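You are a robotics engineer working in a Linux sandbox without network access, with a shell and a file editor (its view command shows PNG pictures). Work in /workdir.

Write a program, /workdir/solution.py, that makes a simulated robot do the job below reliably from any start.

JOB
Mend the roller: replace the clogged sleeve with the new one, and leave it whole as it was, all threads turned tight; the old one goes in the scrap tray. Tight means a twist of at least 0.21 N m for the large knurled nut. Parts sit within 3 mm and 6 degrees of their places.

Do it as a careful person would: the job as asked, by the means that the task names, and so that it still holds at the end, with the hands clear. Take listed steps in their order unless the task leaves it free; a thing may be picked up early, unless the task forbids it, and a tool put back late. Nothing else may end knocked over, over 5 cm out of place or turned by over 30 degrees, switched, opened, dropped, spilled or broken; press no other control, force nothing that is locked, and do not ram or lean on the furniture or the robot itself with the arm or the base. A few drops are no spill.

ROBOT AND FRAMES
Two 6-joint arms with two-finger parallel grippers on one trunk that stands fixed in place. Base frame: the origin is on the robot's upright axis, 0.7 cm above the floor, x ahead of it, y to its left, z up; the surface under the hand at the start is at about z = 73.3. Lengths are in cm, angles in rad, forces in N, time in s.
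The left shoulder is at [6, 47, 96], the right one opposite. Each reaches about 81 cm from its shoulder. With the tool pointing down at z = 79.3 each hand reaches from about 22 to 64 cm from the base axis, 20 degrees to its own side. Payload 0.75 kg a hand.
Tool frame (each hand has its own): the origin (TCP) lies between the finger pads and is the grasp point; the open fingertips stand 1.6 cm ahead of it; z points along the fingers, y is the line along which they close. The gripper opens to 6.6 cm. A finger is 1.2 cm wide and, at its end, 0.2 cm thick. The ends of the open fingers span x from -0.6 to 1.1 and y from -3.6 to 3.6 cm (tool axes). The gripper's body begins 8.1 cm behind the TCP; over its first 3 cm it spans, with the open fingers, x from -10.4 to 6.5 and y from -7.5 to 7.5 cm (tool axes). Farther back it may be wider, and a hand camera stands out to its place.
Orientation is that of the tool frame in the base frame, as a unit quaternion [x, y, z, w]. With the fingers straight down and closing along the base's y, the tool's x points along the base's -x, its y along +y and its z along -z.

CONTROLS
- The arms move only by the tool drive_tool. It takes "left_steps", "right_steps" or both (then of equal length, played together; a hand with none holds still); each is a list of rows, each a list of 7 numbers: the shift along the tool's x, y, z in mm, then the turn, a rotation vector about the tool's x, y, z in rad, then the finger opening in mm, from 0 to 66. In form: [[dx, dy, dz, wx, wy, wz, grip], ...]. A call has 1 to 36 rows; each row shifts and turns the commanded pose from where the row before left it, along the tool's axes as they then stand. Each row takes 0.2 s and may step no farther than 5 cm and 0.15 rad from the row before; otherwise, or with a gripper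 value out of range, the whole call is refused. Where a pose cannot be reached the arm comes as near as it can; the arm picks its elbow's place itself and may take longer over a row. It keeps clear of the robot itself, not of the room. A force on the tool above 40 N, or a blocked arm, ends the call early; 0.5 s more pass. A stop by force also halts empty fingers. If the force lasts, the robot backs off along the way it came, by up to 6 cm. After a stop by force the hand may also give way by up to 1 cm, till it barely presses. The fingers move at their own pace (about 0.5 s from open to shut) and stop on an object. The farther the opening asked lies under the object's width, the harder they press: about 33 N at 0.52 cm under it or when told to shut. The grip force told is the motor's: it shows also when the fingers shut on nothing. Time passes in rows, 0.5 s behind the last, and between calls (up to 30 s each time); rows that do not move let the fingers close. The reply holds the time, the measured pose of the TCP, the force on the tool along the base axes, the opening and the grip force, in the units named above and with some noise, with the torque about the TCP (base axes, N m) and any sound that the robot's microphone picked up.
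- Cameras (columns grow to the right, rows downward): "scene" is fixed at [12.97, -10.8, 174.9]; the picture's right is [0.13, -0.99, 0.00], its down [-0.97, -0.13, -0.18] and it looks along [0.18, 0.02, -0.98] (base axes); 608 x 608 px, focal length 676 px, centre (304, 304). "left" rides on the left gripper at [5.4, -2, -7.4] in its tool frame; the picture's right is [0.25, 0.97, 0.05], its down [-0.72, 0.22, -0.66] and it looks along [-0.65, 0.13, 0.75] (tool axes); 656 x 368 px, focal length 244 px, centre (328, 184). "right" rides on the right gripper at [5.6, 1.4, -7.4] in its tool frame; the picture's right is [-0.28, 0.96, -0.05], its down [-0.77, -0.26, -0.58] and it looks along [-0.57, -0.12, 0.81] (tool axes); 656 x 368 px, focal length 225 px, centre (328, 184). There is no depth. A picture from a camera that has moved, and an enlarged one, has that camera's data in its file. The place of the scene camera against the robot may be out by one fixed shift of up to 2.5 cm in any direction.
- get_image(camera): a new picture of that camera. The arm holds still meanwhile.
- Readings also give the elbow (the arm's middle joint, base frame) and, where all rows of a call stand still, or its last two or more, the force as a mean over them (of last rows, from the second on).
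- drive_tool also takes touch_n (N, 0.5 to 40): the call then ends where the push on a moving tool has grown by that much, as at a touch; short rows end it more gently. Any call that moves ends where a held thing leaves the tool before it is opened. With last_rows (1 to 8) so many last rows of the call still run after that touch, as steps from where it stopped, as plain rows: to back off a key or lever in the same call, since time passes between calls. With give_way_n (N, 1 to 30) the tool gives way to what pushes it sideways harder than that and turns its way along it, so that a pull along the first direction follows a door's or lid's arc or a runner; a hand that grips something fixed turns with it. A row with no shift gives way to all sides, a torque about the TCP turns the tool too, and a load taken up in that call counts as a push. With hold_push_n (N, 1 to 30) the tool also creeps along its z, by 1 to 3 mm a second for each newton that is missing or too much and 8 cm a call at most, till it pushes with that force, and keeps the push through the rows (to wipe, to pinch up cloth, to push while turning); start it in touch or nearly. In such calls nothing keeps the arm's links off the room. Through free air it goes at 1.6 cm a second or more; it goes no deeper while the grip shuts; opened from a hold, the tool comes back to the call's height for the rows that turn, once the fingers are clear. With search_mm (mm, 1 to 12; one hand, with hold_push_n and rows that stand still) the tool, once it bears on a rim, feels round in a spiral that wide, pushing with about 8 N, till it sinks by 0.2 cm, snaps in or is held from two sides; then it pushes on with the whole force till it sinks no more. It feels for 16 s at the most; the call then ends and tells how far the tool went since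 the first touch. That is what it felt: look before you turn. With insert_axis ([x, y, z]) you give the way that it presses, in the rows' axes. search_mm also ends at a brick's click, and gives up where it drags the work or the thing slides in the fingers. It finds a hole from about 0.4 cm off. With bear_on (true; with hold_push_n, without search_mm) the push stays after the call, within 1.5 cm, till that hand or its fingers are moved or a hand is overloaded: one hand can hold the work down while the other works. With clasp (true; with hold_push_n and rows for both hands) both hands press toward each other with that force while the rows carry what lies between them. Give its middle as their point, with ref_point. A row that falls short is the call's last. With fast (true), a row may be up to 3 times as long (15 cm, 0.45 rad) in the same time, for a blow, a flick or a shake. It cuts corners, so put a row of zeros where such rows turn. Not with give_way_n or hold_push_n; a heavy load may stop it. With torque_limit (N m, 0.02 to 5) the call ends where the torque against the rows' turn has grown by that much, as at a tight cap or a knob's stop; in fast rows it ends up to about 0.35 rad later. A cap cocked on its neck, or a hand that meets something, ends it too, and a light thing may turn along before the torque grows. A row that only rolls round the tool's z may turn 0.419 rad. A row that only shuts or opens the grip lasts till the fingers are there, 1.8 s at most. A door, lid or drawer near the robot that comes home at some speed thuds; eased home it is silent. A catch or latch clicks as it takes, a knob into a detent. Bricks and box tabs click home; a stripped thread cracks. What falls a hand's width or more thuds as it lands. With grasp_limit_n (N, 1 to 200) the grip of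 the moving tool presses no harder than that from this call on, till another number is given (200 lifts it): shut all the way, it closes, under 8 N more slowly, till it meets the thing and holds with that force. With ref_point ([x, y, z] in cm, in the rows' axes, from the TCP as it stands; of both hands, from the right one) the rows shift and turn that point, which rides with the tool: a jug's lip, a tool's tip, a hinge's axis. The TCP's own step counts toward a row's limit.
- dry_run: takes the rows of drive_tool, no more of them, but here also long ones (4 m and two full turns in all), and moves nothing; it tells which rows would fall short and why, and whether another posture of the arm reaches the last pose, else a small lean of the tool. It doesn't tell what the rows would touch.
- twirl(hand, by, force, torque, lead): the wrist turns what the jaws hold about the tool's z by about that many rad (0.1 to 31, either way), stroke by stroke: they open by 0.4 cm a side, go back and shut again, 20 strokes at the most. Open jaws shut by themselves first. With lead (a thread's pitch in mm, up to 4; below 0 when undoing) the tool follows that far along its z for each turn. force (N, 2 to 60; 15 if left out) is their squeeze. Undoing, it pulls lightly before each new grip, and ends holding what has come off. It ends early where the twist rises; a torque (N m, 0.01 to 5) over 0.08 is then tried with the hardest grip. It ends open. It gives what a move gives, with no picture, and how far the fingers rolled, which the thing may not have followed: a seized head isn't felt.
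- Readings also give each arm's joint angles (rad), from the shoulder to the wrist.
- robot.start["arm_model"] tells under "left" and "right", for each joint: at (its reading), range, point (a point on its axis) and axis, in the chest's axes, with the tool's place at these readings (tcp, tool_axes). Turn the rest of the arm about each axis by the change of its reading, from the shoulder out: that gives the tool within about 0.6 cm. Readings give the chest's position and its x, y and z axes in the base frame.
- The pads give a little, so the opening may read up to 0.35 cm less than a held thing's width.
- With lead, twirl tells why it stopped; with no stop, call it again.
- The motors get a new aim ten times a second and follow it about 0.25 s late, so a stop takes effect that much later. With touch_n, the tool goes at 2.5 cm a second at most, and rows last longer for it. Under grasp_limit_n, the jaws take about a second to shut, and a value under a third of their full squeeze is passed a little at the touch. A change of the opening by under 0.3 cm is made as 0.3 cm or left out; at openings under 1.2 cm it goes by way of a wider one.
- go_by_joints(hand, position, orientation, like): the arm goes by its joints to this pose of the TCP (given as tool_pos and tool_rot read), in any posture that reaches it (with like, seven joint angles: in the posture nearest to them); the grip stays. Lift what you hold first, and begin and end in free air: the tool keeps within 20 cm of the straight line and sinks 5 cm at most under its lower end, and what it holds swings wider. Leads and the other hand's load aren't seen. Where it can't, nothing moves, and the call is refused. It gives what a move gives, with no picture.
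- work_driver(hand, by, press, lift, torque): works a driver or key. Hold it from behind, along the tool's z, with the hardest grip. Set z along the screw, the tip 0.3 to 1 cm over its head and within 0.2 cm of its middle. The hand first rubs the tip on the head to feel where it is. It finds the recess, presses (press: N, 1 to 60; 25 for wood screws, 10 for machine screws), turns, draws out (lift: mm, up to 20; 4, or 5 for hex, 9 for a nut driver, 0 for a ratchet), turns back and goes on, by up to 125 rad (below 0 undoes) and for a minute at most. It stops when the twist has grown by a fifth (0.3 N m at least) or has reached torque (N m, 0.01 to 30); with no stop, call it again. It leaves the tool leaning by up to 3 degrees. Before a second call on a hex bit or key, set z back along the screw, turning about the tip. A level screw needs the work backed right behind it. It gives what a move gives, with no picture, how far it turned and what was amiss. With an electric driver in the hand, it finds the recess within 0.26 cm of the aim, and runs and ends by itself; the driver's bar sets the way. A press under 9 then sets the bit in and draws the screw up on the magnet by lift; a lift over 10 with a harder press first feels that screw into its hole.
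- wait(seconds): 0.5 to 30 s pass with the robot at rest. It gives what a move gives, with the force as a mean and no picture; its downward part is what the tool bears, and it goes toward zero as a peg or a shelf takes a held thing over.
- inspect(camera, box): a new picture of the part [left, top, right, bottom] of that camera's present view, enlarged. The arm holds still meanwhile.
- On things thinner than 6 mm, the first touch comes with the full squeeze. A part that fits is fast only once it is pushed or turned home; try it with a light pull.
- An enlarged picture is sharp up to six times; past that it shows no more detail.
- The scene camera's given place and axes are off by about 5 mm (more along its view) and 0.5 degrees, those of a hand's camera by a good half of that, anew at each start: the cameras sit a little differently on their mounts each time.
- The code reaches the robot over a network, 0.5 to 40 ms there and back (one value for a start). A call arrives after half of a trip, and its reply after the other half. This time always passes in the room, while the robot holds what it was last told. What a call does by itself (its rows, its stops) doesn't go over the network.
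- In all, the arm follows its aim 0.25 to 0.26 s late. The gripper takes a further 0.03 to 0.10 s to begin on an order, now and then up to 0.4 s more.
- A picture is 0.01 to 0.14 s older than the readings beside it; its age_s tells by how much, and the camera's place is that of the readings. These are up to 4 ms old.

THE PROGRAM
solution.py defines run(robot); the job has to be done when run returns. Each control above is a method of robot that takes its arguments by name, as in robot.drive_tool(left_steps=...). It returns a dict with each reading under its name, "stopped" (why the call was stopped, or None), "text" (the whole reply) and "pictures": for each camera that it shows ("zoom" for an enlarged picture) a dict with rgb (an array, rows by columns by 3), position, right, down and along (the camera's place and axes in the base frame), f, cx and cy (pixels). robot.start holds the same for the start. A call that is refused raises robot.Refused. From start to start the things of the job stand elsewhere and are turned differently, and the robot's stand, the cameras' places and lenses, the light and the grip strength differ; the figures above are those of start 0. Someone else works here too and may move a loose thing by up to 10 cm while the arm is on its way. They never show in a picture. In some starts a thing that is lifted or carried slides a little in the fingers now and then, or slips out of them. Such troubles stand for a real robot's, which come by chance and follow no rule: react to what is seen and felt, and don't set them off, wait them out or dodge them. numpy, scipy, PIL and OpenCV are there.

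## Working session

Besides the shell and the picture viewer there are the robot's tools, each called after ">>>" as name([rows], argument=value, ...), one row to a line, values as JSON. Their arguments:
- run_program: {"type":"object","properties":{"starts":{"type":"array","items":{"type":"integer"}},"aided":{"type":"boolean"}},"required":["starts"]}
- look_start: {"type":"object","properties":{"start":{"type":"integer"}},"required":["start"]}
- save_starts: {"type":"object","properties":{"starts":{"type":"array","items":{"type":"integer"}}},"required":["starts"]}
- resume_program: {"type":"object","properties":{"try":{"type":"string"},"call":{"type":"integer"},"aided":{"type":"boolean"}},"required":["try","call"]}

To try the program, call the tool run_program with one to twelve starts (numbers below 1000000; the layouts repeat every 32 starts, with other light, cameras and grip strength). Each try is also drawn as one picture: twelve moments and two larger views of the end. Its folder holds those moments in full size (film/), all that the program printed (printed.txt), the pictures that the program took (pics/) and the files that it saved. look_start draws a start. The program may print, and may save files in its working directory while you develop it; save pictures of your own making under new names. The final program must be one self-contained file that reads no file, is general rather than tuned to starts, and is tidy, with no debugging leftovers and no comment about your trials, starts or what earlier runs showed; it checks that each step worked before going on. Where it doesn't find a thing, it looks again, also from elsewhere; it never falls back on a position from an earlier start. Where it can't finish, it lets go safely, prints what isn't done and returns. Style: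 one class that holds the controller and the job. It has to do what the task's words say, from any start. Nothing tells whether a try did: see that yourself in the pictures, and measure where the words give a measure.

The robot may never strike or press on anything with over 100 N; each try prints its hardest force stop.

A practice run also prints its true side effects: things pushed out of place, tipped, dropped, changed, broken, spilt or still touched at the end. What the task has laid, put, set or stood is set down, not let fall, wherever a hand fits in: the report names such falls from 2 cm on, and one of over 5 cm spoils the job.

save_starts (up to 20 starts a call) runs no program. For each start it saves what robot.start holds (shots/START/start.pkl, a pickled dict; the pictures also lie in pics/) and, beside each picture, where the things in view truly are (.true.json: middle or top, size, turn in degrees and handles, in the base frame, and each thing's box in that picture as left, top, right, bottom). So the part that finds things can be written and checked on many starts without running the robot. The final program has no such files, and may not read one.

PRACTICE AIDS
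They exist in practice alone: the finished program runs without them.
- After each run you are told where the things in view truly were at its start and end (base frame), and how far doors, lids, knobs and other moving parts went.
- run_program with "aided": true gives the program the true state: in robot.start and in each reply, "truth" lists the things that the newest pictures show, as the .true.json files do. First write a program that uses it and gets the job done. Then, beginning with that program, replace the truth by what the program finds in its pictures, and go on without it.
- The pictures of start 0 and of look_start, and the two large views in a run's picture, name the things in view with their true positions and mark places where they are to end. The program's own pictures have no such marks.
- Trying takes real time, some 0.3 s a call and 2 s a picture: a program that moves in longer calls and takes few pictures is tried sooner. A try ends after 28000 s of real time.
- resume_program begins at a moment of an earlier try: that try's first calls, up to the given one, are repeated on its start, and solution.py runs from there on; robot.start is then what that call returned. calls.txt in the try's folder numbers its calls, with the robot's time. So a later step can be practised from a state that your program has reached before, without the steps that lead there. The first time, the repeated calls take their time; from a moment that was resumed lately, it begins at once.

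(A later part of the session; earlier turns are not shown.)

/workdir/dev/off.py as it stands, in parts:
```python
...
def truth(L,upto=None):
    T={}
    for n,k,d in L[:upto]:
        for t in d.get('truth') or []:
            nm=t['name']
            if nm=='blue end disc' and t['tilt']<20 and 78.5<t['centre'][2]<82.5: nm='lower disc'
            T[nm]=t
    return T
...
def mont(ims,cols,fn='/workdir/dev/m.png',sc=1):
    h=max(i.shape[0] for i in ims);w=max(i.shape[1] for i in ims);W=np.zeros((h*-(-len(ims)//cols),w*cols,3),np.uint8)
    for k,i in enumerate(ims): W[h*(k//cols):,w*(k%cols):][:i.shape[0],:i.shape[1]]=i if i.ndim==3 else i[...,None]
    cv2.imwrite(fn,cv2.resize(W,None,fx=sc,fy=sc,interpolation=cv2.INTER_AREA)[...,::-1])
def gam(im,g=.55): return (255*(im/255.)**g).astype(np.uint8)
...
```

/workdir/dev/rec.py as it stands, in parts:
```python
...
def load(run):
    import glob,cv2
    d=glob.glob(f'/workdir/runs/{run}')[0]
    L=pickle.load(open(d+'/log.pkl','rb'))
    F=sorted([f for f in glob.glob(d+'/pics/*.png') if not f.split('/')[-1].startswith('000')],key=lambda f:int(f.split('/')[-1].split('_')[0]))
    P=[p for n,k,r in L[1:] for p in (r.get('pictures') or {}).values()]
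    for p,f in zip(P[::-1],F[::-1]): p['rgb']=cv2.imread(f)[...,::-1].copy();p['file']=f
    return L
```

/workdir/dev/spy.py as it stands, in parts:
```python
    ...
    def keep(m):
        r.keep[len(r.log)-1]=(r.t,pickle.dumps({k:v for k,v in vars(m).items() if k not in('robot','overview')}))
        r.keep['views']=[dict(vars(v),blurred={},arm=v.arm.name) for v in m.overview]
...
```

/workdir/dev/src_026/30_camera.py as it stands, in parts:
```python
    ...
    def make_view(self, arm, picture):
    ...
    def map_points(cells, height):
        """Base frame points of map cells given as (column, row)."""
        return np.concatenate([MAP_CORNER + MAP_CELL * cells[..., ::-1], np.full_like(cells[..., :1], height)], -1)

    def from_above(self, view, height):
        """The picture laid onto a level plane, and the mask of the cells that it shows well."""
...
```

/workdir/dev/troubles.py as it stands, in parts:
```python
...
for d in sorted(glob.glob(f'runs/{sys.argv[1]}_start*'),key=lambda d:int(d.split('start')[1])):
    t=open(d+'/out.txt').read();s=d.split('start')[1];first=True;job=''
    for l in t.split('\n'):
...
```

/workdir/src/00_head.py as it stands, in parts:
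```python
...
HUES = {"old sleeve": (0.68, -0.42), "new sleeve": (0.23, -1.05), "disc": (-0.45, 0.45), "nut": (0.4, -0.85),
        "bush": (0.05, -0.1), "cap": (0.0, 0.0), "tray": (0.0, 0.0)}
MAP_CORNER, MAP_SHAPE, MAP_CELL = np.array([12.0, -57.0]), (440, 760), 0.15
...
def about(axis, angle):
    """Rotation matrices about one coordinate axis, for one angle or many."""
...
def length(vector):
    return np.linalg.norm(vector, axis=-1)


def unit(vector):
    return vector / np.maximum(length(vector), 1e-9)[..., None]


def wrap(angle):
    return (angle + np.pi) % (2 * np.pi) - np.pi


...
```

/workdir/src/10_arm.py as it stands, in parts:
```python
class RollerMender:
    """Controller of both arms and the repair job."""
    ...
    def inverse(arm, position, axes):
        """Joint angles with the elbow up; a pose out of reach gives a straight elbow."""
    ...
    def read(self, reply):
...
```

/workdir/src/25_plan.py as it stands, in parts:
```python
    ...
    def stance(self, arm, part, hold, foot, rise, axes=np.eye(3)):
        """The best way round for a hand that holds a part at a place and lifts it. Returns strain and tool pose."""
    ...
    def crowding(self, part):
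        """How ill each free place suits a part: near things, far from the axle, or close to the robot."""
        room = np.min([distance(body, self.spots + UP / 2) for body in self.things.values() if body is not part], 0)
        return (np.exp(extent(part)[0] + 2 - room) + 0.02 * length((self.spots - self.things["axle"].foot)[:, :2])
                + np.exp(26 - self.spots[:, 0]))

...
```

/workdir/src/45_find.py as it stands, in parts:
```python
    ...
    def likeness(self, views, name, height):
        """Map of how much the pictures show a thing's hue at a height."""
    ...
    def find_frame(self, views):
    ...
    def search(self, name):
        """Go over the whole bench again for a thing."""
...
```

>>> run_program(starts=[12,13,14,16,17,18,19,20], aided=true)

```text
start 12: the program ran to its end; ended at 827 s after 638 calls; force stops 0; side effects: rl worn was dropped, not set down; picture: runs/030_start12/film.png
truly, at the start (base frame, cm): new sleeve middle [48.4, -32.2, 79.0], turned -174.0 degrees; blue end disc middle [45.0, -7.7, 88.5], turned -84.0 degrees; steel bush middle [45.0, -7.7, 90.1], turned -84.0 degrees; large knurled nut middle [45.0, -7.7, 91.7], turned -84.0 degrees; black tip cap middle [45.0, -7.7, 93.9], turned -84.0 degrees; clogged sleeve middle [45.0, -7.7, 83.8], turned -84.0 degrees; scrap top [30.6, -27.0, 74.6], turned 84.0 degrees; scrap tray middle [30.6, -27.0, 75.4], turned 84.0 degrees; paint roller frame middle [44.3, -0.3, 84.0], turned -84.0 degrees; roller job board middle [40.9, -8.3, 73.8], turned -96.0 degrees
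truly, at the end (base frame, cm): blue end disc middle [44.9, -8.0, 79.1], turned -85.0 degrees; new sleeve middle [48.4, -32.2, 79.0], turned -174.0 degrees; blue end disc middle [35.6, -5.1, 75.3], turned -85.0 degrees; steel bush middle [37.9, -10.1, 74.8], turned -83.0 degrees; large knurled nut middle [49.0, -15.3, 75.2], turned 145.0 degrees; black tip cap middle [45.5, -14.1, 75.1], turned -84.0 degrees; clogged sleeve middle [32.0, -24.8, 79.4], turned -85.0 degrees; scrap top [30.6, -27.1, 74.6], turned 84.0 degrees; scrap tray middle [30.6, -27.1, 75.4], turned 84.0 degrees; roller job board middle [40.9, -8.3, 73.8], turned -96.0 degrees; paint roller frame middle [44.2, -0.7, 84.0], turned -85.0 degrees
park: the cap slipped out of the fingers #97
park: the nut slipped out of the fingers #317
park: the bush slipped out of the fingers #399
park: the disc slipped out of the fingers #506
scrap: the old sleeve slipped out of the fingers #595
ALL PARKED

start 13: the program ran to its end; ended at 1546 s after 1328 calls; force stops 177, the hardest at 52 N; side effects: none; picture: runs/030_start13/film.png
truly, at the start (base frame, cm): new sleeve middle [43.1, -10.8, 79.7], turned -37.0 degrees; blue end disc middle [43.7, 5.6, 90.4], turned -79.0 degrees; steel bush middle [43.7, 5.6, 92.2], turned -79.0 degrees; large knurled nut middle [43.7, 5.6, 94.1], turned -166.0 degrees; black tip cap middle [43.7, 5.6, 96.5], turned -79.0 degrees; clogged sleeve middle [43.7, 5.6, 85.1], turned -79.0 degrees; scrap top [27.9, -14.9, 74.7], turned 83.0 degrees; paint roller frame middle [42.1, 13.8, 85.4], turned -79.0 degrees; scrap tray middle [27.9, -14.9, 75.5], turned 83.0 degrees; roller job board middle [36.0, 4.6, 73.9], turned -94.0 degrees
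truly, at the end (base frame, cm): new sleeve middle [43.7, -11.6, 79.7], turned -37.0 degrees; blue end disc middle [28.2, 23.3, 75.5], turned -40.0 degrees; steel bush middle [34.2, 7.9, 75.0], turned -132.0 degrees; large knurled nut middle [36.7, 0.7, 75.4], turned 113.0 degrees; black tip cap middle [30.0, 18.1, 75.4], turned 12.0 degrees; clogged sleeve middle [44.4, 4.8, 85.1], turned -114.0 degrees; scrap top [28.4, -15.7, 74.7], turned 83.0 degrees
park: the cap slipped out of the fingers #91
park: the nut slipped out of the fingers #423
park: the bush slipped out of the fingers #544
park: the disc slipped out of the fingers #651
park: the disc sits askew in the fingers #877
free_hand: there is no level place under the disc #1011
free_hand: the left hand is held up #1029
free_hand: the left hand is held up #1045
free_hand: the left hand is held up #1061
free_hand: the left hand is held up #1077
free_hand: the left hand is held up #1091
free_hand: the left hand is held up #1107
free_hand: the left hand is held up #1123
free_hand: the left hand is held up #1139
free_hand: the left hand is held up #1155
free_hand: the left hand is held up #1169
free_hand: the left hand is held up #1184
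free_hand: the left hand is held up #1200
free_hand: the left hand is held up #1214
free_hand: the left hand is held up #1230
free_hand: the left hand is held up #1248
free_hand: the left hand is held up #1264
free_hand: the left hand is held up #1282
free_hand: the left hand is held up #1300
free_hand: the left hand is held up #1316

start 14: the program ran to its end; ended at 1336 s after 1133 calls; force stops 0; side effects: none; picture: runs/030_start14/film.png
truly, at the start (base frame, cm): blue end disc middle [45.0, 7.2, 79.9], turned -76.0 degrees; new sleeve middle [48.6, -8.5, 79.8], turned -104.0 degrees; blue end disc middle [45.0, 7.2, 90.3], turned -76.0 degrees; steel bush middle [45.0, 7.2, 92.2], turned -76.0 degrees; large knurled nut middle [45.0, 7.2, 93.9], turned -76.0 degrees; black tip cap middle [45.0, 7.2, 96.4], turned -76.0 degrees; clogged sleeve middle [45.0, 7.2, 85.1], turned -76.0 degrees; scrap top [28.0, -10.8, 74.9], turned 89.0 degrees; paint roller frame middle [43.0, 15.2, 85.4], turned -76.0 degrees; scrap tray middle [28.0, -10.8, 75.6], turned 89.0 degrees; roller job board middle [36.5, 7.0, 74.1], turned -95.0 degrees
truly, at the end (base frame, cm): blue end disc middle [45.0, 7.2, 79.9], turned -77.0 degrees; new sleeve middle [48.7, -8.6, 79.8], turned -104.0 degrees; blue end disc middle [31.0, 14.8, 75.7], turned -105.0 degrees; steel bush middle [34.9, 3.6, 75.1], turned -69.0 degrees; large knurled nut middle [37.1, 9.3, 75.5], turned 84.0 degrees; black tip cap middle [44.2, -14.0, 75.5], turned -36.0 degrees; clogged sleeve middle [28.1, -10.8, 80.2], turned -98.0 degrees; scrap top [28.0, -10.8, 74.9], turned 89.0 degrees; paint roller frame middle [43.0, 15.2, 85.4], turned -76.0 degrees; roller job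 board middle [36.5, 7.0, 74.1], turned -95.0 degrees; scrap tray middle [28.0, -10.8, 75.6], turned 89.0 degrees
park: the cap slipped out of the fingers #92
park: the nut slipped out of the fingers #436
park: the bush slipped out of the fingers #541
park: the disc slipped out of the fingers #642
scrap: the old sleeve slipped out of the fingers #898
ALL PARKED

start 16: the program ran to its end; ended at 1080 s after 884 calls; force stops 0; side effects: rl worn was dropped, not set down; picture: runs/030_start16/film.png
truly, at the start (base frame, cm): blue end disc middle [51.0, 14.8, 81.0], turned -68.0 degrees; new sleeve middle [52.7, -0.1, 80.9], turned -61.0 degrees; blue end disc middle [51.0, 14.8, 91.6], turned -68.0 degrees; steel bush middle [51.0, 14.8, 93.5], turned -68.0 degrees; large knurled nut middle [51.0, 14.8, 95.2], turned -68.0 degrees; black tip cap middle [51.0, 14.8, 97.7], turned -68.0 degrees; clogged sleeve middle [51.0, 14.8, 86.3], turned -68.0 degrees; scrap top [37.3, -4.8, 75.9], turned 105.0 degrees; paint roller frame middle [47.8, 22.5, 86.6], turned -68.0 degrees
truly, at the end (base frame, cm): blue end disc middle [50.9, 14.8, 81.0], turned -68.0 degrees; new sleeve middle [52.7, -0.1, 80.9], turned -61.0 degrees; blue end disc middle [36.6, 7.2, 76.7], turned -68.0 degrees; steel bush middle [41.8, 9.8, 76.2], turned -63.0 degrees; large knurled nut middle [36.8, 11.6, 76.6], turned 97.0 degrees; black tip cap middle [37.0, 23.2, 76.5], turned -97.0 degrees; clogged sleeve middle [33.6, -1.2, 80.1], turned -78.0 degrees; scrap top [37.4, -4.8, 75.9], turned 105.0 degrees; scrap tray middle [37.4, -4.8, 76.8], turned 105.0 degrees; roller job board middle [45.2, 13.2, 75.1], turned -87.0 degrees; paint roller frame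 middle [47.8, 22.5, 86.6], turned -68.0 degrees
park: the cap slipped out of the fingers #100
park: the nut slipped out of the fingers #448
park: the bush slipped out of the fingers #536
park: the disc slipped out of the fingers #636
scrap: the old sleeve slipped out of the fingers #730
ALL PARKED

start 17: the program ran to its end; ended at 1146 s after 975 calls; force stops 0; side effects: none; picture: runs/030_start17/film.png
truly, at the start (base frame, cm): blue end disc middle [40.7, 7.5, 79.8], turned -103.0 degrees; new sleeve middle [52.1, 4.9, 79.7], turned -149.0 degrees; blue end disc middle [40.7, 7.5, 90.4], turned -103.0 degrees; steel bush middle [40.7, 7.5, 92.2], turned -103.0 degrees; large knurled nut middle [40.7, 7.5, 94.0], turned -127.0 degrees; black tip cap middle [40.7, 7.5, 96.4], turned -103.0 degrees; clogged sleeve middle [40.7, 7.5, 85.1], turned -103.0 degrees; scrap top [41.7, -20.6, 74.7], turned -110.0 degrees; paint roller frame middle [42.6, 15.6, 85.4], turned -103.0 degrees; roller job board middle [37.8, 5.4, 73.9], turned -97.0 degrees; scrap tray middle [41.7, -20.6, 75.5], turned -110.0 degrees
truly, at the end (base frame, cm): blue end disc middle [40.5, 7.5, 79.8], turned -104.0 degrees; new sleeve middle [52.1, 4.9, 79.7], turned -149.0 degrees; blue end disc middle [32.8, 24.1, 75.5], turned -104.0 degrees; steel bush middle [35.1, 18.1, 75.0], turned -104.0 degrees; large knurled nut middle [35.0, -0.7, 75.4], turned -141.0 degrees; black tip cap middle [31.4, 15.3, 75.4], turned -170.0 degrees; clogged sleeve middle [41.9, -20.7, 80.1], turned -65.0 degrees; scrap top [41.7, -20.5, 74.7], turned -110.0 degrees; scrap tray middle [41.7, -20.5, 75.5], turned -110.0 degrees; roller job board middle [37.8, 5.4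, 73.9], turned -97.0 degrees
park: the cap slipped out of the fingers #95
park: the nut slipped out of the fingers #448
park: the bush slipped out of the fingers #556
park: the disc slipped out of the fingers #663
scrap: the old sleeve slipped out of the fingers #773
ALL PARKED

start 18: the program ran to its end; ended at 1077 s after 906 calls; force stops 31, the hardest at 58 N; side effects: rl worn was dropped, not set down; picture: runs/030_start18/film.png
truly, at the start (base frame, cm): new sleeve middle [52.9, -17.6, 79.2], turned 78.0 degrees; blue end disc middle [40.9, 3.9, 89.2], turned -99.0 degrees; steel bush middle [40.9, 3.9, 90.9], turned -99.0 degrees; large knurled nut middle [40.9, 3.9, 92.7], turned 15.0 degrees; black tip cap middle [40.9, 3.9, 94.9], turned -99.0 degrees; clogged sleeve middle [40.9, 3.9, 84.2], turned -99.0 degrees; scrap top [38.2, -12.2, 74.6], turned 113.0 degrees; scrap tray middle [38.2, -12.2, 75.4], turned 113.0 degrees; roller job board middle [39.5, 0.8, 73.8], turned -88.0 degrees; paint roller frame middle [42.0, 11.6, 84.5], turned -99.0 degrees
truly, at the end (base frame, cm): blue end disc middle [41.2, 3.3, 79.3], turned -99.0 degrees; new sleeve middle [53.0, -17.7, 79.2], turned 78.0 degrees; blue end disc middle [35.2, 16.8, 75.3], turned -104.0 degrees; steel bush middle [49.7, 8.0, 74.8], turned -95.0 degrees; large knurled nut middle [33.6, 4.0, 75.2], turned -8.0 degrees; black tip cap middle [33.3, 12.9, 75.2], turned 77.0 degrees; clogged sleeve middle [38.8, -11.8, 79.6], turned -98.0 degrees; scrap top [38.3, -12.3, 74.6], turned 113.0 degrees; scrap tray middle [38.3, -12.3, 75.4], turned 113.0 degrees; roller job board middle [39.6, 0.7, 73.8], turned -88.0 degrees
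park: the cap slipped out of the fingers #116
park: the left hand is held up #225
free_hand: the left hand is held up #239
free_hand: there is no level place under the cap #258
free_hand: there is no level place under the cap #277
park: the nut slipped out of the fingers #544
park: the bush slipped out of the fingers #646
park: the disc slipped out of the fingers #752
scrap: the old sleeve slipped out of the fingers #852
ALL PARKED

start 19: the program ran to its end; ended at 1496 s after 1316 calls; force stops 0; side effects: none; picture: runs/030_start19/film.png
truly, at the start (base frame, cm): blue end disc middle [42.2, 8.2, 81.2], turned -103.0 degrees; new sleeve middle [48.8, -16.7, 81.1], turned -47.0 degrees; blue end disc middle [42.2, 8.2, 91.5], turned -103.0 degrees; steel bush middle [42.2, 8.2, 93.3], turned -103.0 degrees; large knurled nut middle [42.2, 8.2, 95.0], turned -103.0 degrees; black tip cap middle [42.2, 8.2, 97.5], turned -103.0 degrees; clogged sleeve middle [42.2, 8.2, 86.4], turned -103.0 degrees; scrap top [33.0, -13.3, 76.2], turned 92.0 degrees; paint roller frame middle [44.0, 16.2, 86.6], turned -103.0 degrees; scrap tray middle [33.0, -13.3, 77.0], turned 92.0 degrees; roller job board middle [40.7, 5.2, 75.3], turned -94.0 degrees
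truly, at the end (base frame, cm): blue end disc middle [42.1, 8.2, 81.2], turned -103.0 degrees; new sleeve middle [48.8, -16.7, 81.1], turned -47.0 degrees; blue end disc middle [34.2, 20.4, 77.0], turned -104.0 degrees; steel bush middle [32.7, 7.2, 76.4], turned -104.0 degrees; large knurled nut middle [34.2, -0.5, 76.9], turned 157.0 degrees; black tip cap middle [31.6, 14.9, 76.8], turned 38.0 degrees; clogged sleeve middle [33.1, -13.1, 81.5], turned 138.0 degrees; scrap top [33.0, -13.3, 76.2], turned 92.0 degrees; scrap tray middle [33.0, -13.3, 77.0], turned 92.0 degrees; roller job board middle [40.7, 5.2, 75.3], turned -94.0 degrees; paint roller frame middle [44.0, 16.2, 86.6], turned -103.0 degrees
park: the cap slipped out of the fingers #99
park: the nut slipped out of the fingers #496
park: the bush slipped out of the fingers #695
park: the disc slipped out of the fingers #796
scrap: the old sleeve slipped out of the fingers #882
locate: the old sleeve is nowhere in sight #1128
ALL PARKED

start 20: the program ran to its end; ended at 4462 s after 4242 calls; force stops 1, the hardest at 40 N; side effects: none; picture: runs/030_start20/film.png
truly, at the start (base frame, cm): blue end disc middle [39.3, 2.3, 80.7], turned -94.0 degrees; new sleeve middle [45.8, -18.2, 80.6], turned -179.0 degrees; blue end disc middle [39.3, 2.3, 91.1], turned -94.0 degrees; steel bush middle [39.3, 2.3, 92.9], turned -94.0 degrees; large knurled nut middle [39.3, 2.3, 94.6], turned 25.0 degrees; black tip cap middle [39.3, 2.3, 97.1], turned -94.0 degrees; clogged sleeve middle [39.3, 2.3, 85.9], turned -94.0 degrees; scrap top [32.1, -19.7, 75.7], turned 95.0 degrees; paint roller frame middle [39.9, 10.5, 86.1], turned -94.0 degrees; scrap tray middle [32.1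, -19.7, 76.5], turned 95.0 degrees; roller job board middle [38.1, 0.1, 74.8], turned -87.0 degrees
truly, at the end (base frame, cm): blue end disc middle [39.2, 2.3, 80.7], turned -94.0 degrees; new sleeve middle [45.8, -18.2, 80.6], turned -179.0 degrees; blue end disc middle [39.2, 2.3, 91.1], turned -94.0 degrees; steel bush middle [39.2, 2.3, 92.9], turned -94.0 degrees; large knurled nut middle [39.2, 2.3, 94.6], turned 25.0 degrees; clogged sleeve middle [39.2, 2.3, 85.9], turned -94.0 degrees; scrap top [32.1, -19.7, 75.7], turned 95.0 degrees
park: the cap slipped out of the fingers #93
park: the cap is not where it was #342
park: the cap is not where it was #564
locate: the cap is nowhere in sight #804
park: the left hand is held up #973
locate: the cap is nowhere in sight #1219
locate: the cap is nowhere in sight #1404
locate: the cap is nowhere in sight #1596
locate: the cap is nowhere in sight #1786
locate: the cap is nowhere in sight #1978
locate: the cap is nowhere in sight #2172
locate: the cap is nowhere in sight #2358
locate: the cap is nowhere in sight #2549
locate: the cap is nowhere in sight #2734
locate: the cap is nowhere in sight #2927
locate: the cap is nowhere in sight #3107
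locate: the cap is nowhere in sight #3285
locate: the cap is nowhere in sight #3478
locate: the cap is nowhere in sight #3663
locate: the cap is nowhere in sight #3854
locate: the cap is nowhere in sight #4049
locate: the cap is nowhere in sight #4238
```

```bash
cd /workdir; cat > dev/seg.py <<'E'
# seg.py RUN_startS from to [name]: log lines with the true pose of one part
import sys,re,pickle,numpy as np
d='runs/'+sys.argv[1];a,b=int(sys.argv[2]),int(sys.argv[3]);nm=sys.argv[4] if len(sys.argv)>4 else '?'
L=pickle.load(open(d+'/log.pkl','rb'));cur=0;last=None;stops=0
for l in open(d+'/out.txt'):
    l=l.rstrip();m=re.search(r'#(\d+)(?:\+(\d+))?',l)
    if m:cur=int(m[1])+int(m[2] or 0)
    if not a<=cur<=b or l.startswith(('Trouble','>locate axle','>locate tray')) or '(tray)' in l:continue
    if ' ! ' in l and 'stopped' in l:
        stops+=1
        if stops>3:continue
    T=[(t['centre'],t['tilt']) for t in L[min(cur,len(L))-1][2].get('truth') or [] if nm in t['name'] and not(nm=='disc' and t['tilt']<20 and 78.8<t['centre'][2]<82.5 and len(sys.argv)<6)]
    print(re.sub(r' +',' ',re.sub(r' s[01]\.\d+| t\d+\.\d','',l))[:135],T if T and T!=last else '');last=T or last
E
tail -qn1 runs/030_start1[23]/out.txt; python3 dev/seg.py 030_start13 700 1030 disc; echo; python3 dev/seg.py 030_start18 150 300 cap
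```

```text
real 990 s cpu 64 rss 326
real 1825 s cpu 94 rss 369
 accept 0.12 (disc) 0.17 =False #708+0 d[101.3 25.5 -91.4] [([19.2, 1.1, 75.4], 148)]
 >recognise disc [33.28 3.05 75.02] #708 
 accept 0.05 (disc) 0.17 =False #726+0 d[ 4.3 16.9 -219.8] 
 >search disc #726 
 >recognise disc [19.35 -0.9 75.02] #803 
 accept 0.13 (disc) 0.17 =False #824+0 d[-129.8 -39.1 -222.4] 
 >recognise disc [20.7 1.35 75.02] #824 
 accept 0.30 (disc) 0.17 =True #843+0 d[-129.8 -20.1 -233.6] 
>park disc #843 
 choose_grip disc (([20.31 1.01 75.13] 4.00) ([27.6 1.5 75.02] 4.50)) =(16.86 left ([-1.04 -0. 2.55])) #843+0 
 >lay_ready disc #843 
 choose_grip disc (([20.31 1.01 75.13] 4.00)) =(1.12 left ([-1.48 -0. 1.83])) #843+0 
 accept 0.29 (disc) 0.18 =True #849+0 d[ 0.6 -4.3 -2.3] 
 settle left [21.4 0.67 78.79] 0.15 = #849+3 e[ 0.5 0.5 -0.6] F[-3. 6. -0.] w6.60 
 accept 0.31 (disc) 0.18 =True #854+0 d[-0.7 0. -0.3] 
 ! 856 1050.3 left hand out of reach, approached as far as the arm can: row 1 (row 1: the arm would meet the robot's body; short by 1.1 
 settle left [20.24 0.66 77.82] = #854+3 e[-0. 0. -0.1] F[-3. 7. 2.] w6.32 
 press left [20.24 0.66 77.22] 5 =-0.96 #857+1 e[-1.1 3.7 -9.6] F[-3. 5. 3.] w6.32 
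 settle left [20.24 0.66 77.52] = #858+12 e[ 0.8 -0.8 -5.4] F[ 5. -10. -4.] w6.32 
 press left [20.24 0.66 77.22] 5 =0.35 #870+3 e[-0.9 0.8 -3.5] F[ 5. -7. -6.] w6.32 
 shut_fingers left disc = #873+2 w4.60 30N [([19.2, 1.2, 75.4], 148)]
 accept 0.10 (disc) 0.15 =False #878+0 d[-0.1 -0.1 -8.9] [([19.6, 1.2, 79.2], 120)]
 check_hold RAISED the disc sits askew in the fingers 
 lay_ready RAISED the disc sits askew in the fingers 
park RAISED the disc sits askew in the fingers 
>free_hand #878 
 press left [20.31 0.8 82.57] 12.50 1.00 =0.06 #878+16 e[-0.8 1.1 -0.6] F[ 6. -9. -5.] w4.56 [([19.6, 1.3, 81.2], 120)]
 choose_spot left =[27.6 28.8 75.02] #894+0 
 ! 899 1093.8 stopped in row 2 (left hand): the force on the tool passed its limit at 40 N (the readings are from after the stop); the  
 ! 900 1094.9 stopped in row 2 (left hand): the force on the tool passed its limit at 40 N (the readings are from after the stop); the  
 ! 901 1095.9 stopped in row 2 (left hand): the force on the tool passed its limit at 44 N (the readings are from after the stop); the  
 settle left [28.21 29.58 79.81] 0.20 = #898+9 e[ 1.2 -1. 8.4] F[ 1. -0. 3.] w4.56 [([27.6, 29.2, 80.3], 153)]
 press left [28.21 29.58 73.51] 7.50 =6.70 #907+105 e[ 4.7 -0.4 67. ] F[-0. 0. 3.] w4.52 [([27.9, 29.2, 79.9], 152)]
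free_hand RAISED there is no level place under the disc 
>free_hand #1012 
 press left [28.68 29.54 82.21] 12.50 1.00 =-0.83 #1012+3 e[ 1. -1.3 8.3] F[ 6. 0. -8.] w4.52 [([28.1, 29.1, 82.6], 151)]
 choose_spot left =[27.6 24.9 75.02] #1015+0 
 settle RAISED the left hand is held up 
free_hand RAISED the left hand is held up 
>free_hand #1030 [([27.6, 24.4, 80.8], 153)]

>locate cap #155 [([30.9, 6.5, 75.2], 0)]
 >is_on_axle cap #155 
 accept 0.02 (cap) 0.17 =False #174+0 d[105.5 -26.9 1.3] 
 >recognise cap [31.27 7.12 74.12] #174 
 accept 0.43 (cap) 0.17 =True #189+0 d[ -1.9 1. -180.4] 
>park cap #189 
 choose_grip cap (([31.09 7.22 75.84] 4.00) ([52.95 -0.45 74.12] 4.50)) =(6325105529.75 left ([-0.6 -0. 0.92])) #189+0 
 >lay_ready cap #189 
 choose_grip cap (([31.09 7.22 75.84] 4.00)) =(2.30 left ([-0.34 -0. 0.24])) #189+0 
 accept 0.39 (cap) 0.18 =True #196+0 d[ 1.1 -4.4 0.2] [([31.0, 6.5, 75.2], 0)]
 settle left [32.03 8.25 76.99] 0.15 = #196+1 e[-0.5 -1.1 0.6] F[-7. 5. 4.] w6.59 
 accept 0.36 (cap) 0.18 =True #199+0 d[-0.2 0.2 0.5] 
 settle left [31.39 7.14 76.42] = #199+3 e[0.6 0.8 0.6] F[-2. 3. 3.] w3.40 
 press left [31.39 7.14 75.82] 5 =0.43 #202+4 e[ 1.1 -1.5 4.3] F[-3. 3. 12.] w3.40 
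 shut_fingers left cap = #206+2 w1.66 33N [([31.1, 6.5, 75.2], 0)]
 accept 0.24 (cap) 0.15 =True #211+0 d[-0.1 -0. -0.1] [([31.0, 6.5, 79.0], 1)]
 check_hold left = #209+2 d[-0.3 0.3 -0. ] tilt[ 0. -0.1 0. ] 
 choose_spot left =[35.4 21. 74.12] #211+0 
 ! 214 268.5 stopped in row 4 (left hand): the force on the tool passed its limit at 45 N (the readings are from after the stop); the c 
 ! 215 269.6 stopped in row 4 (left hand): the force on the tool passed its limit at 48 N (the readings are from after the stop); the c 
 ! 216 270.8 stopped in row 4 (left hand): the force on the tool passed its limit at 54 N (the readings are from after the stop); the c 
 settle RAISED the left hand is held up 
 lay_ready RAISED the left hand is held up 
park RAISED the left hand is held up 
>free_hand #226 [([35.7, 19.9, 80.7], 79)]
 press left [36.58 19.8 83.13] 12.50 1.00 =0.07 #226+1 e[ 2.5 -0.7 -0.7] F[-0. -1. -5.] w1.66 [([36.0, 19.8, 82.6], 78)]
 choose_spot left =[35.4 21. 74.12] #227+0 
 settle RAISED the left hand is held up 
free_hand RAISED the left hand is held up 
>free_hand #240 [([35.9, 19.9, 80.7], 78)]
 press left [36.76 19.85 83.16] 12.50 1.00 =-0.03 #240+2 e[1.1 0.6 0.3] F[ 1. 1. -4.] w1.66 [([36.0, 20.0, 82.7], 78)]
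 choose_spot left =[35.4 21. 74.12] #242+0 
 settle left [36.34 20.24 78.58] 0.20 = #243+12 e[ 2.8 -2.4 13.1] F[-12. 8. 28.] w1.66 [([35.7, 20.1, 79.4], 79)]
 press left [36.34 20.24 72.28] 7.50 =7.65 #255+4 e[ 2.5 -1.9 76.5] F[-18. 14. 19.] w1.66 [([35.7, 20.2, 79.5], 79)]
free_hand RAISED there is no level place under the cap 
>free_hand #259 
 press left [36.59 20.05 81.92] 12.50 1.00 =-0.22 #259+1 e[ 6.8 -1.7 2.2] F[ 5. -5. -5.] w1.66 [([36.4, 19.9, 81.7], 77)]
 choose_spot left =[33.45 19.05 74.12] #260+0 
 settle left [34.55 18.54 78.58] 0.20 = #261+12 e[-2.5 -1.8 0.2] F[-5. 3. 3.] w1.66 [([33.3, 18.3, 78.1], 80)]
 press left [34.55 18.54 72.28] 7.50 =6.15 #273+5 e[-1.2 -3.3 61.5] F[-16. 8. 22.] w1.66 [([33.4, 18.2, 78.0], 80)]
free_hand RAISED there is no level place under the cap 
>free_hand #278 
 press left [34.42 18.21 80.43] 12.50 1.00 =-0.18 #278+2 e[-0.8 -1.5 1.8] F[ 9. -8. -5.] w1.66 [([33.4, 18.0, 80.1], 79)]
 choose_spot left =[29.55 11.25 74.12] #280+0 
 settle left [29.37 10.05 78.58] 0.20 = #283+5 e[-0.4 1.5 -5.9] F[-5. 12. 4.] w1.66 [([29.2, 10.7, 77.4], 81)]
 press left [29.37 10.05 72.28] 7.50 =3.51 #288+7 e[ 0.6 1.7 35.1] F[-5. 9. 22.] w1.66 [([29.3, 10.8, 75.2], 81)]
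```

```bash
cd /workdir && ls runs/030_start18/film | head -20; python3 - <<'E'
import pickle,numpy as np
from scipy.spatial.transform import Rotation as R
np.set_printoptions(precision=2,suppress=True)
for run,I in(('030_start18',(205,213,214,215,254,258,272,277,294)),('030_start13',(898,899,900,1010))):
    L=pickle.load(open(f'runs/{run}/log.pkl','rb'))
    for i in I:
        d=L[i][2];A=R.from_quat(d['left_tool_rot']).as_matrix();print(i,d['left_tool_pos'],'x',A[:,0],'z',A[:,2],np.array(d['left_joint angles']),d['left_wrist_force'],d['left_torque'])
E
```

```text
00_0s.png
01_35s.png
02_108s.png
03_136s.png
04_189s.png
05_263s.png
06_361s.png
07_500s.png
08_698s.png
09_815s.png
10_951s.png
11_1077s.png
205 [31.12, 6.31, 76.46] x [ 0.35  0.57 -0.74] z [-0.37 -0.64 -0.67] [ 0.71  0.75  0.    1.75  1.19  0.9  -2.32] [-2.7, 2.8, 11.5] [-0.08, 0.3, -0.05]
213 [36.28, 19.49, 81.59] x [-0.65  0.52  0.56] z [-0.44  0.34 -0.83] [0.72 0.8  0.   1.27 0.04 1.66 0.04] [-9.2, 5.9, 10.2] [-0.21, -0.63, -0.11]
214 [36.27, 19.45, 81.54] x [-0.66  0.5   0.56] z [-0.44  0.34 -0.83] [0.72 0.81 0.   1.27 0.03 1.66 0.07] [-3.4, 2.4, 1.8] [-0.03, -0.34, 0.09]
215 [36.28, 19.44, 81.52] x [-0.67  0.49  0.56] z [-0.44  0.34 -0.83] [0.72 0.81 0.   1.27 0.03 1.66 0.07] [-3.7, 3.1, 0.8] [0.12, -0.12, 0.01]
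254 [36.46, 19.58, 80.21] x [-0.65  0.51  0.55] z [-0.44  0.34 -0.83] [0.72 0.83 0.   1.27 0.03 1.63 0.05] [-12.4, 8.2, 27.5] [-1.08, -2.23, 0.73]
258 [36.43, 19.63, 80.25] x [-0.65  0.52  0.56] z [-0.44  0.35 -0.83] [0.72 0.83 0.   1.27 0.03 1.64 0.04] [-17.7, 14.0, 19.4] [-1.48, -2.02, 0.08]
272 [34.11, 17.95, 78.91] x [-0.74  0.35  0.57] z [-0.51  0.25 -0.82] [0.73 0.83 0.   1.32 0.15 1.58 0.23] [-5.2, 3.4, 3.1] [0.07, 0.09, 0.05]
277 [34.24, 17.8, 78.74] x [-0.75  0.35  0.56] z [-0.51  0.24 -0.83] [0.72 0.84 0.   1.31 0.16 1.57 0.23] [-16.1, 7.6, 21.9] [-0.69, -2.6, 0.49]
294 [29.23, 9.87, 76.13] x [0.11 0.81 0.58] z [ 0.08  0.58 -0.81] [ 1.15  0.95  0.    1.18 -0.31  1.55 -0.46] [-5.4, 9.3, 21.8] [0.53, 0.36, 0.19]
898 [26.88, 30.0, 80.34] x [-0.19 -0.26  0.95] z [-0.64 -0.7  -0.32] [0.09 0.7  0.   2.1  0.86 1.46 0.3 ] [-12.9, 0.3, 31.1] [3.36, -2.34, 0.96]
899 [26.94, 30.0, 80.51] x [-0.18 -0.26  0.95] z [-0.64 -0.7  -0.31] [0.09 0.7  0.   2.1  0.86 1.47 0.31] [0.5, 0.1, 3.7] [0.78, -0.7, 0.2]
900 [26.99, 29.93, 80.47] x [-0.18 -0.26  0.95] z [-0.64 -0.7  -0.32] [0.09 0.7  0.   2.1  0.86 1.46 0.31] [0.2, -0.5, 1.9] [0.76, -0.65, 0.07]
1010 [27.67, 29.75, 80.0] x [-0.2  -0.28  0.94] z [-0.62 -0.7  -0.35] [0.09 0.7  0.   2.09 0.87 1.44 0.32] [2.0, -1.1, 1.4] [0.92, -0.55, 0.26]
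```

```bash
cd /workdir && cat >> dev/off.py <<'E'
def state(r,i):
    L=pickle.load(open(f'/workdir/runs/{r}/log.pkl','rb'));m=RollerMender(types.SimpleNamespace(start=L[0][2]));K=pickle.load(open(f'/workdir/runs/{r}/keep.pkl','rb'));V=K.pop('views')
    vars(m).update(pickle.loads(K[min(K,key=lambda k:abs(k-i))][1]));m.overview=[types.SimpleNamespace(**dict(w,arm=m.arms[w['arm']=='right'])) for w in V];return m
np.set_printoptions(precision=2,suppress=True,linewidth=200)
E
export OMP_NUM_THREADS=1 OPENBLAS_NUM_THREADS=1; python3 - <<'E'
exec(open('dev/off.py').read())
m=state('030_start18',225);a=m.arms[0];print(a.hold,m.board)
c=m.crowding(a.load)
for k in np.argsort(c)[:60:6]:
    s,p,ax=m.stance(a,a.load,a.hold,m.spots[k],5);print(m.spots[k],'%.2f %.1f'%(c[k],s),p,ax[:,2],m.inverse(a,p,ax))
s,p,ax=m.stance(a,a.load,a.hold,np.array([35.4,21,74.12]),4.5);print(s,p,ax[:,2])
print(m.things['plate'].foot,m.things['plate'].axes[:,0],m.things['plate'].size)
E
```

```text
(array([0.17, 0.03, 1.89]), array([[ 0.83,  0.  ,  0.56],
       [ 0.  , -1.  ,  0.  ],
       [ 0.56,  0.  , -0.83]])) 74.115412820084
[52.95 -0.45 74.12] 0.26 4.2 [52.82  0.75 75.58] [ 0.07 -0.56 -0.83] [-0.66  1.12  0.84 -0.58  0.81 -2.03]
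[52.95  7.35 74.12] 0.27 0.9 [53.13  8.55 75.58] [-0.07 -0.56 -0.83] [-0.51  1.05  0.99 -0.69  0.97 -1.59]
[51.   -4.35 74.12] 0.28 595.8 [51.03 -3.14 75.58] [-0.   -0.56 -0.83] [-0.71  1.26  0.56 -0.54  0.98 -2.05]
[31.5  15.15 74.12] 0.30 0.5 [31.16 13.99 75.58] [ 0.15  0.55 -0.83] [-1.1   0.84  1.43  0.4   1.35  0.55]
[29.55 13.2  74.12] 0.33 0.4 [29.37 12.   75.58] [ 0.07  0.56 -0.83] [-1.13  0.9   1.32  0.31  1.45  0.45]
[35.4  21.   74.12] 0.35 0.3 [36.34 20.24 75.58] [-0.45  0.34 -0.83] [-0.71  0.91  1.28 -0.03  1.55 -0.04]
[35.4  22.95 74.12] 0.39 0.3 [36.34 22.19 75.58] [-0.45  0.34 -0.83] [-0.68  0.88  1.36 -0.01  1.5  -0.02]
[31.5  22.95 74.12] 0.43 0.3 [32.44 22.19 75.58] [-0.45  0.34 -0.83] [-0.73  0.8   1.53 -0.04  1.41 -0.06]
[27.6   1.5  74.12] 0.49 1.1 [28.09  2.61 75.58] [-0.22 -0.52 -0.83] [-0.91  0.7   1.75 -1.    0.62 -1.27]
[27.6  15.15 74.12] 0.55 0.3 [27.89 13.97 75.58] [-0.15  0.55 -0.83] [-1.06  0.88  1.36  0.14  1.49  0.2 ]
0.33108613793324426 [36.34 20.24 75.58] [-0.45  0.34 -0.83]
[41.53  4.42 74.36] [-0.22 -0.98  0.  ] [1. 1. 1.]
```

```bash
cd /workdir && cat dev/ev.py; ls -d runs/*/cal.pkl | cut -d/ -f2 | tr '\n' ' '; echo; ls runs | tr '\n' ' '; export OMP_NUM_THREADS=1 OPENBLAS_NUM_THREADS=1; python3 - <<'E'
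exec(open('dev/off.py').read())
I=[]
for r in('030_start18','030_start13','028_start1'):
    m=state(r,60);V=m.overview
    for h in(0.7,10):
        P,S=map(np.array,zip(*(m.from_above(v,m.board+h) for v in V)));P[S==0]=255
        I.append(gam(np.take_along_axis(np.sort(P,0),S.sum(0,int)[None,...,None]//2,0)[0],.7)[:380,130:630])
mont(I,2,sc=.9)
E
```

```text
exec(open('/workdir/dev/tomo.py').read().split("if __name__")[0])
np.set_printoptions(precision=1,suppress=True,linewidth=200,sign=' ')
TN={'cap':'black tip cap','nut':'large knurled nut','bush':'steel bush','disc':'blue end disc','new sleeve':'new sleeve','old sleeve':'clogged sleeve'}
def tscale(L):
    T=truth(L,70);fr=T['paint roller frame'];bz=fr['centre'][2]-fr['size'][2]/2
    return (fr['size'][2]/20.5+fr['size'][0]/23.5+(T['black tip cap']['centre'][2]-bz)/20.55)/3
def rescale(b,s,eye):
    c=make_body(b.name,eye+(b.foot-eye)*s/b.size[2],s,b.axes);return c
021_start0 021_start1 022_start12 022_start15 022_start16 022_start24 022_start26 022_start29 022_start4 022_start9 025_start0 025_start15 025_start4 026_start0 026_start1 026_start10 026_start11 026_start2 026_start3 026_start4 026_start5 026_start6 026_start7 026_start8 026_start9 027_start3 027_start9 028_start0 028_start1 028_start10 028_start11 028_start2 028_start4 028_start5 028_start6 028_start7 028_start8 030_start12 030_start13 030_start14 030_start16 030_start17 030_start18 030_start19 030_start20 
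002_start1 005_start5 006_start0 007_start0 007_start8 008_start4 009_start11 009_start2 009_start4 010_start4 011_start4 012_start4 013_start4 014_start4 015_start4 016_start4 017_start4 018_start4 019_start4 020_start4 021_start0 021_start1 022_start12 022_start15 022_start16 022_start24 022_start26 022_start29 022_start4 022_start9 023_start0 023_start12 023_start16 024_start0 024_start34 024_start38 024_start61 025_start0 025_start15 025_start4 026_start0 026_start1 026_start10 026_start11 026_start2 026_start3 026_start4 026_start5 026_start6 026_start7 026_start8 026_start9 027_start0 027_start1 027_start3 027_start9 028_start0 028_start1 028_start10 028_start11 028_start2 028_start4 028_start5 028_start6 028_start7 028_start8 029_start6 029_start8 030_start12 030_start13 030_start14 030_start16 030_start17 030_start18 030_start19 030_start20 
```

View /workdir/dev/m.png

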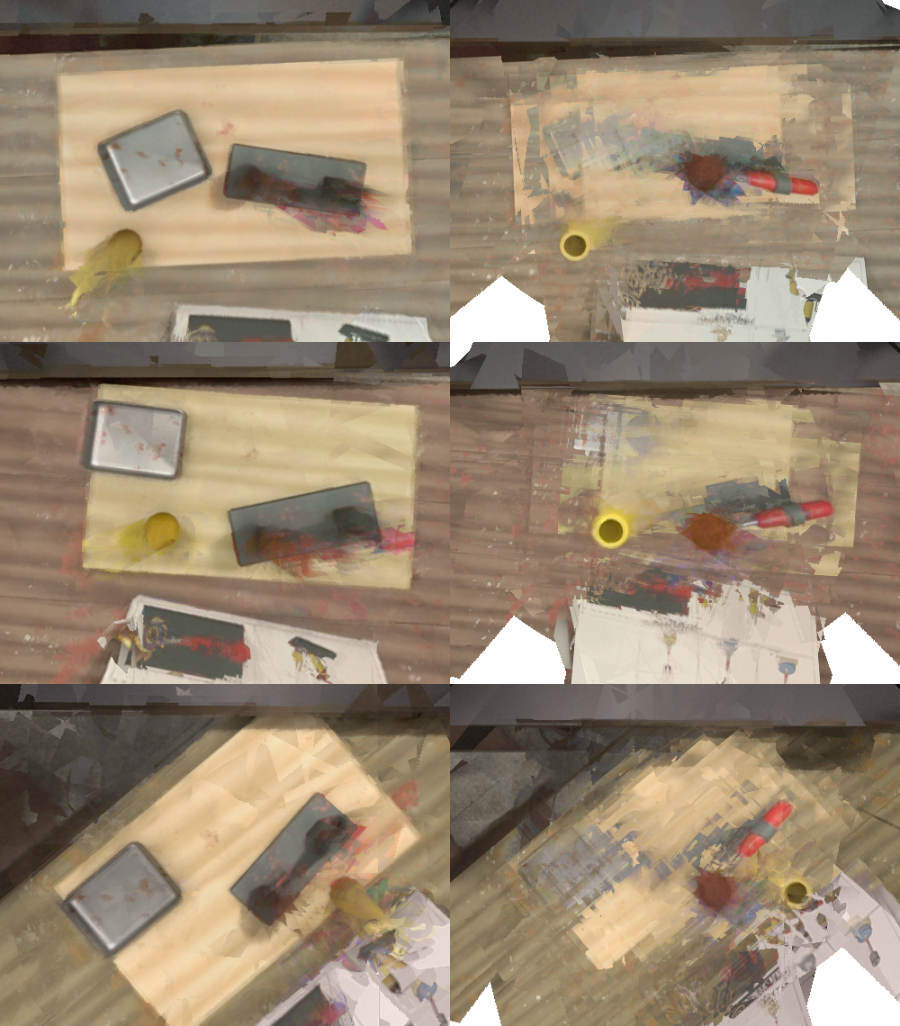

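```bash
cd /workdir && export OMP_NUM_THREADS=1 OPENBLAS_NUM_THREADS=1; cat >> dev/off.py <<'E'
def survey_of(r):
    L=pickle.load(open(f'/workdir/runs/{r}/log.pkl','rb'));m=RollerMender(types.SimpleNamespace(start=L[0][2]));V=[]
    F=sorted([f for f in glob.glob(f'/workdir/runs/{r}/pics/*.png') if not f.split('/')[-1].startswith('000')],key=lambda f:int(f.split('/')[-1].split('_')[0]))
    m.table,A=pickle.load(open(f'/workdir/runs/{r}/cal.pkl','rb'));m.board=m.table+.9
    for a,x in zip(m.arms,A):a.flaws,a.camera_shift,a.camera_turn=x
    for i,(n,k,d) in enumerate(L[:70]):
        if 'left_tool_pos' in d:m.read(d)
        if n=='get_image' and len(V)<16:
            p=dict(next(iter(d['pictures'].values())),rgb=cv2.imread(F[len(V)])[...,::-1]);V.append(m.make_view(m.arms[k['camera']=='right'],p))
    m.overview=V;return m,V,truth(L,60)
E
python3 - <<'E'
exec(open('dev/off.py').read())
HUES['handle']=(1.55,-0.05)
for r in sorted(f.split('/')[1] for f in glob.glob('runs/0[23][608]_*/cal.pkl')):
    if r.startswith('028'):continue
    m,V,T=survey_of(r);c=np.array(T['clogged sleeve']['centre']);d=np.array(T['paint roller frame']['centre'])-c;yaw=np.arctan2(d[1],d[0])
    pts=m.map_points(np.dstack(np.indices(MAP_SHAPE,float)[::-1]),0)
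    Lk=m.likeness(V,'handle',m.board+10);off=(pts-c)[...,:2];w=Lk**2*(abs(length(off)-12.5)<5)
    ys=np.arange(0,6.28,.03);P=c[:2]+np.linspace(8,17,10)[:,None,None]*about(2,ys)[:,:2,0];ce=((P-MAP_CORNER)/MAP_CELL)[...,::-1].astype(np.float32)
    sc=cv2.remap(cv2.blur(Lk,(9,9)),ce,None,1).mean(0);b=ys[sc.argmax()]
    cell=np.rint((c[:2]+15.5*unit(d[:2])-MAP_CORNER)/MAP_CELL).astype(int);px=np.array([p[cell[0],cell[1]] for p,s in (m.from_above(v,m.board+10) for v in V) if s[cell[0],cell[1]]]);lv=np.log(np.median(px,0)+6)
    print(r,'err %.0f'%np.degrees(wrap(b-yaw)),'%.2f vs %.2f'%(sc.max(),sc[abs(wrap(ys-b))>.5].max()),lv[::2]-lv[1])
E
```

```text
026_start0 err 1 0.10 vs 0.00 [ 1.09 -0.2 ]
026_start1 err 4 0.14 vs 0.00 [ 0.91 -0.16]
026_start10 err 2 0.17 vs 0.01 [ 0.33 -0.13]
026_start11 err -2 0.05 vs 0.02 [ 0.04 -0.07]
026_start2 err 3 0.10 vs 0.00 [0.87 0.02]
026_start3 err -2 0.06 vs 0.00 [ 0.37 -0.15]
026_start4 err 4 0.12 vs 0.00 [ 1.18 -0.06]
026_start5 err 2 0.07 vs 0.00 [0.53 0.01]
026_start6 err 1 0.01 vs 0.00 [ 0.4  -0.22]
026_start7 err 6 0.08 vs 0.00 [ 0.69 -0.18]
026_start8 err -3 0.12 vs 0.01 [0.39 0.02]
026_start9 err 6 0.15 vs 0.00 [ 1.   -0.26]
030_start12 err 6 0.13 vs 0.01 [ 0.88 -0.06]
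030_start13 err 4 0.08 vs 0.01 [-0.08 -0.11]
030_start14 err -3 0.02 vs 0.01 [ 0.07 -0.12]
030_start16 err 1 0.15 vs 0.01 [ 0.53 -0.13]
030_start17 err -3 0.02 vs 0.00 [ 0.05 -0.2 ]
030_start18 err 4 0.10 vs 0.00 [ 0.11 -0.12]
030_start19 err 5 0.14 vs 0.03 [ 0.02 -0.11]
030_start20 err 4 0.10 vs 0.02 [-0.07 -0.06]
```

```bash
cd /workdir && export OMP_NUM_THREADS=1 OPENBLAS_NUM_THREADS=1; python3 - <<'E'
exec(open('dev/off.py').read())
HUES['handle']=(1.15,-0.1)
for r in sorted(f.split('/')[1] for f in glob.glob('runs/0[23][608]_*/cal.pkl')):
    if r.startswith('028'):continue
    m,V,T=survey_of(r);m.find_frame(V);c=m.things['axle'].foot;d=np.array(T['paint roller frame']['centre'])-T['clogged sleeve']['centre'];yaw=np.arctan2(d[1],d[0])
    Lk=m.likeness(V,'handle',m.board+10)
    ys=np.arange(0,6.28,.03);P=c[:2]+np.linspace(8,17,10)[:,None,None]*about(2,ys)[:,:2,0];ce=((P-MAP_CORNER)/MAP_CELL)[...,::-1].astype(np.float32)
    sc=cv2.remap(cv2.blur(Lk,(9,9)),ce,None,1).mean(0);b=ys[sc.argmax()]
    cell=np.rint((c[:2]+9.5*unit(d[:2])-MAP_CORNER)/MAP_CELL).astype(int);px=np.array([p[cell[0],cell[1]] for p,s in (m.from_above(v,m.board+10) for v in V) if s[cell[0],cell[1]]]);lv=np.log(np.median(px,0)+6)
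    A=m.things['plate'].axes
    print(r,'err %.0f'%np.degrees(wrap(b-yaw)),'%.2f vs %.2f'%(sc.max(),sc[abs(wrap(ys-b))>.5].max()),lv[::2]-lv[1],'old %.0f'%np.degrees(wrap(np.arctan2(A[1,0],A[0,0])-yaw)))
E
```

```text
026_start0 err -1 0.33 vs 0.01 [1.07 0.08] old 178
026_start1 err 1 0.33 vs 0.03 [ 0.85 -0.35] old 172
026_start10 err -3 0.30 vs 0.06 [0.65 0.05] old 174
026_start11 err -1 0.31 vs 0.05 [ 0.96 -0.08] old 2
026_start2 err 2 0.29 vs 0.04 [ 0.87 -0.1 ] old 1
026_start3 err -0 0.19 vs 0.05 [ 0.72 -0.28] old 1
026_start4 err 1 0.34 vs 0.01 [ 1.14 -0.02] old -179
026_start5 err 4 0.26 vs 0.03 [0.45 0.01] old 0
026_start6 err -1 0.10 vs 0.03 [ 0.69 -0.27] old 0
026_start7 err 3 0.32 vs 0.03 [ 1.   -0.19] old 2
026_start8 err 2 0.17 vs 0.03 [1.11 0.12] old 1
026_start9 err 1 0.39 vs 0.02 [ 1.13 -0.04] old 1
030_start12 err 1 0.32 vs 0.03 [ 1.05 -0.02] old 1
030_start13 err 4 0.31 vs 0.07 [ 0.7  -0.01] old 1
030_start14 err -1 0.18 vs 0.05 [ 0.6  -0.22] old 2
030_start16 err -3 0.30 vs 0.10 [ 1.1  -0.12] old 172
030_start17 err -3 0.18 vs 0.00 [ 0.57 -0.16] old -1
030_start18 err -1 0.35 vs 0.01 [ 0.61 -0.15] old 173
030_start19 err -2 0.32 vs 0.05 [0.79 0.04] old 0
030_start20 err -2 0.33 vs 0.08 [0.73 0.03] old -80
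```

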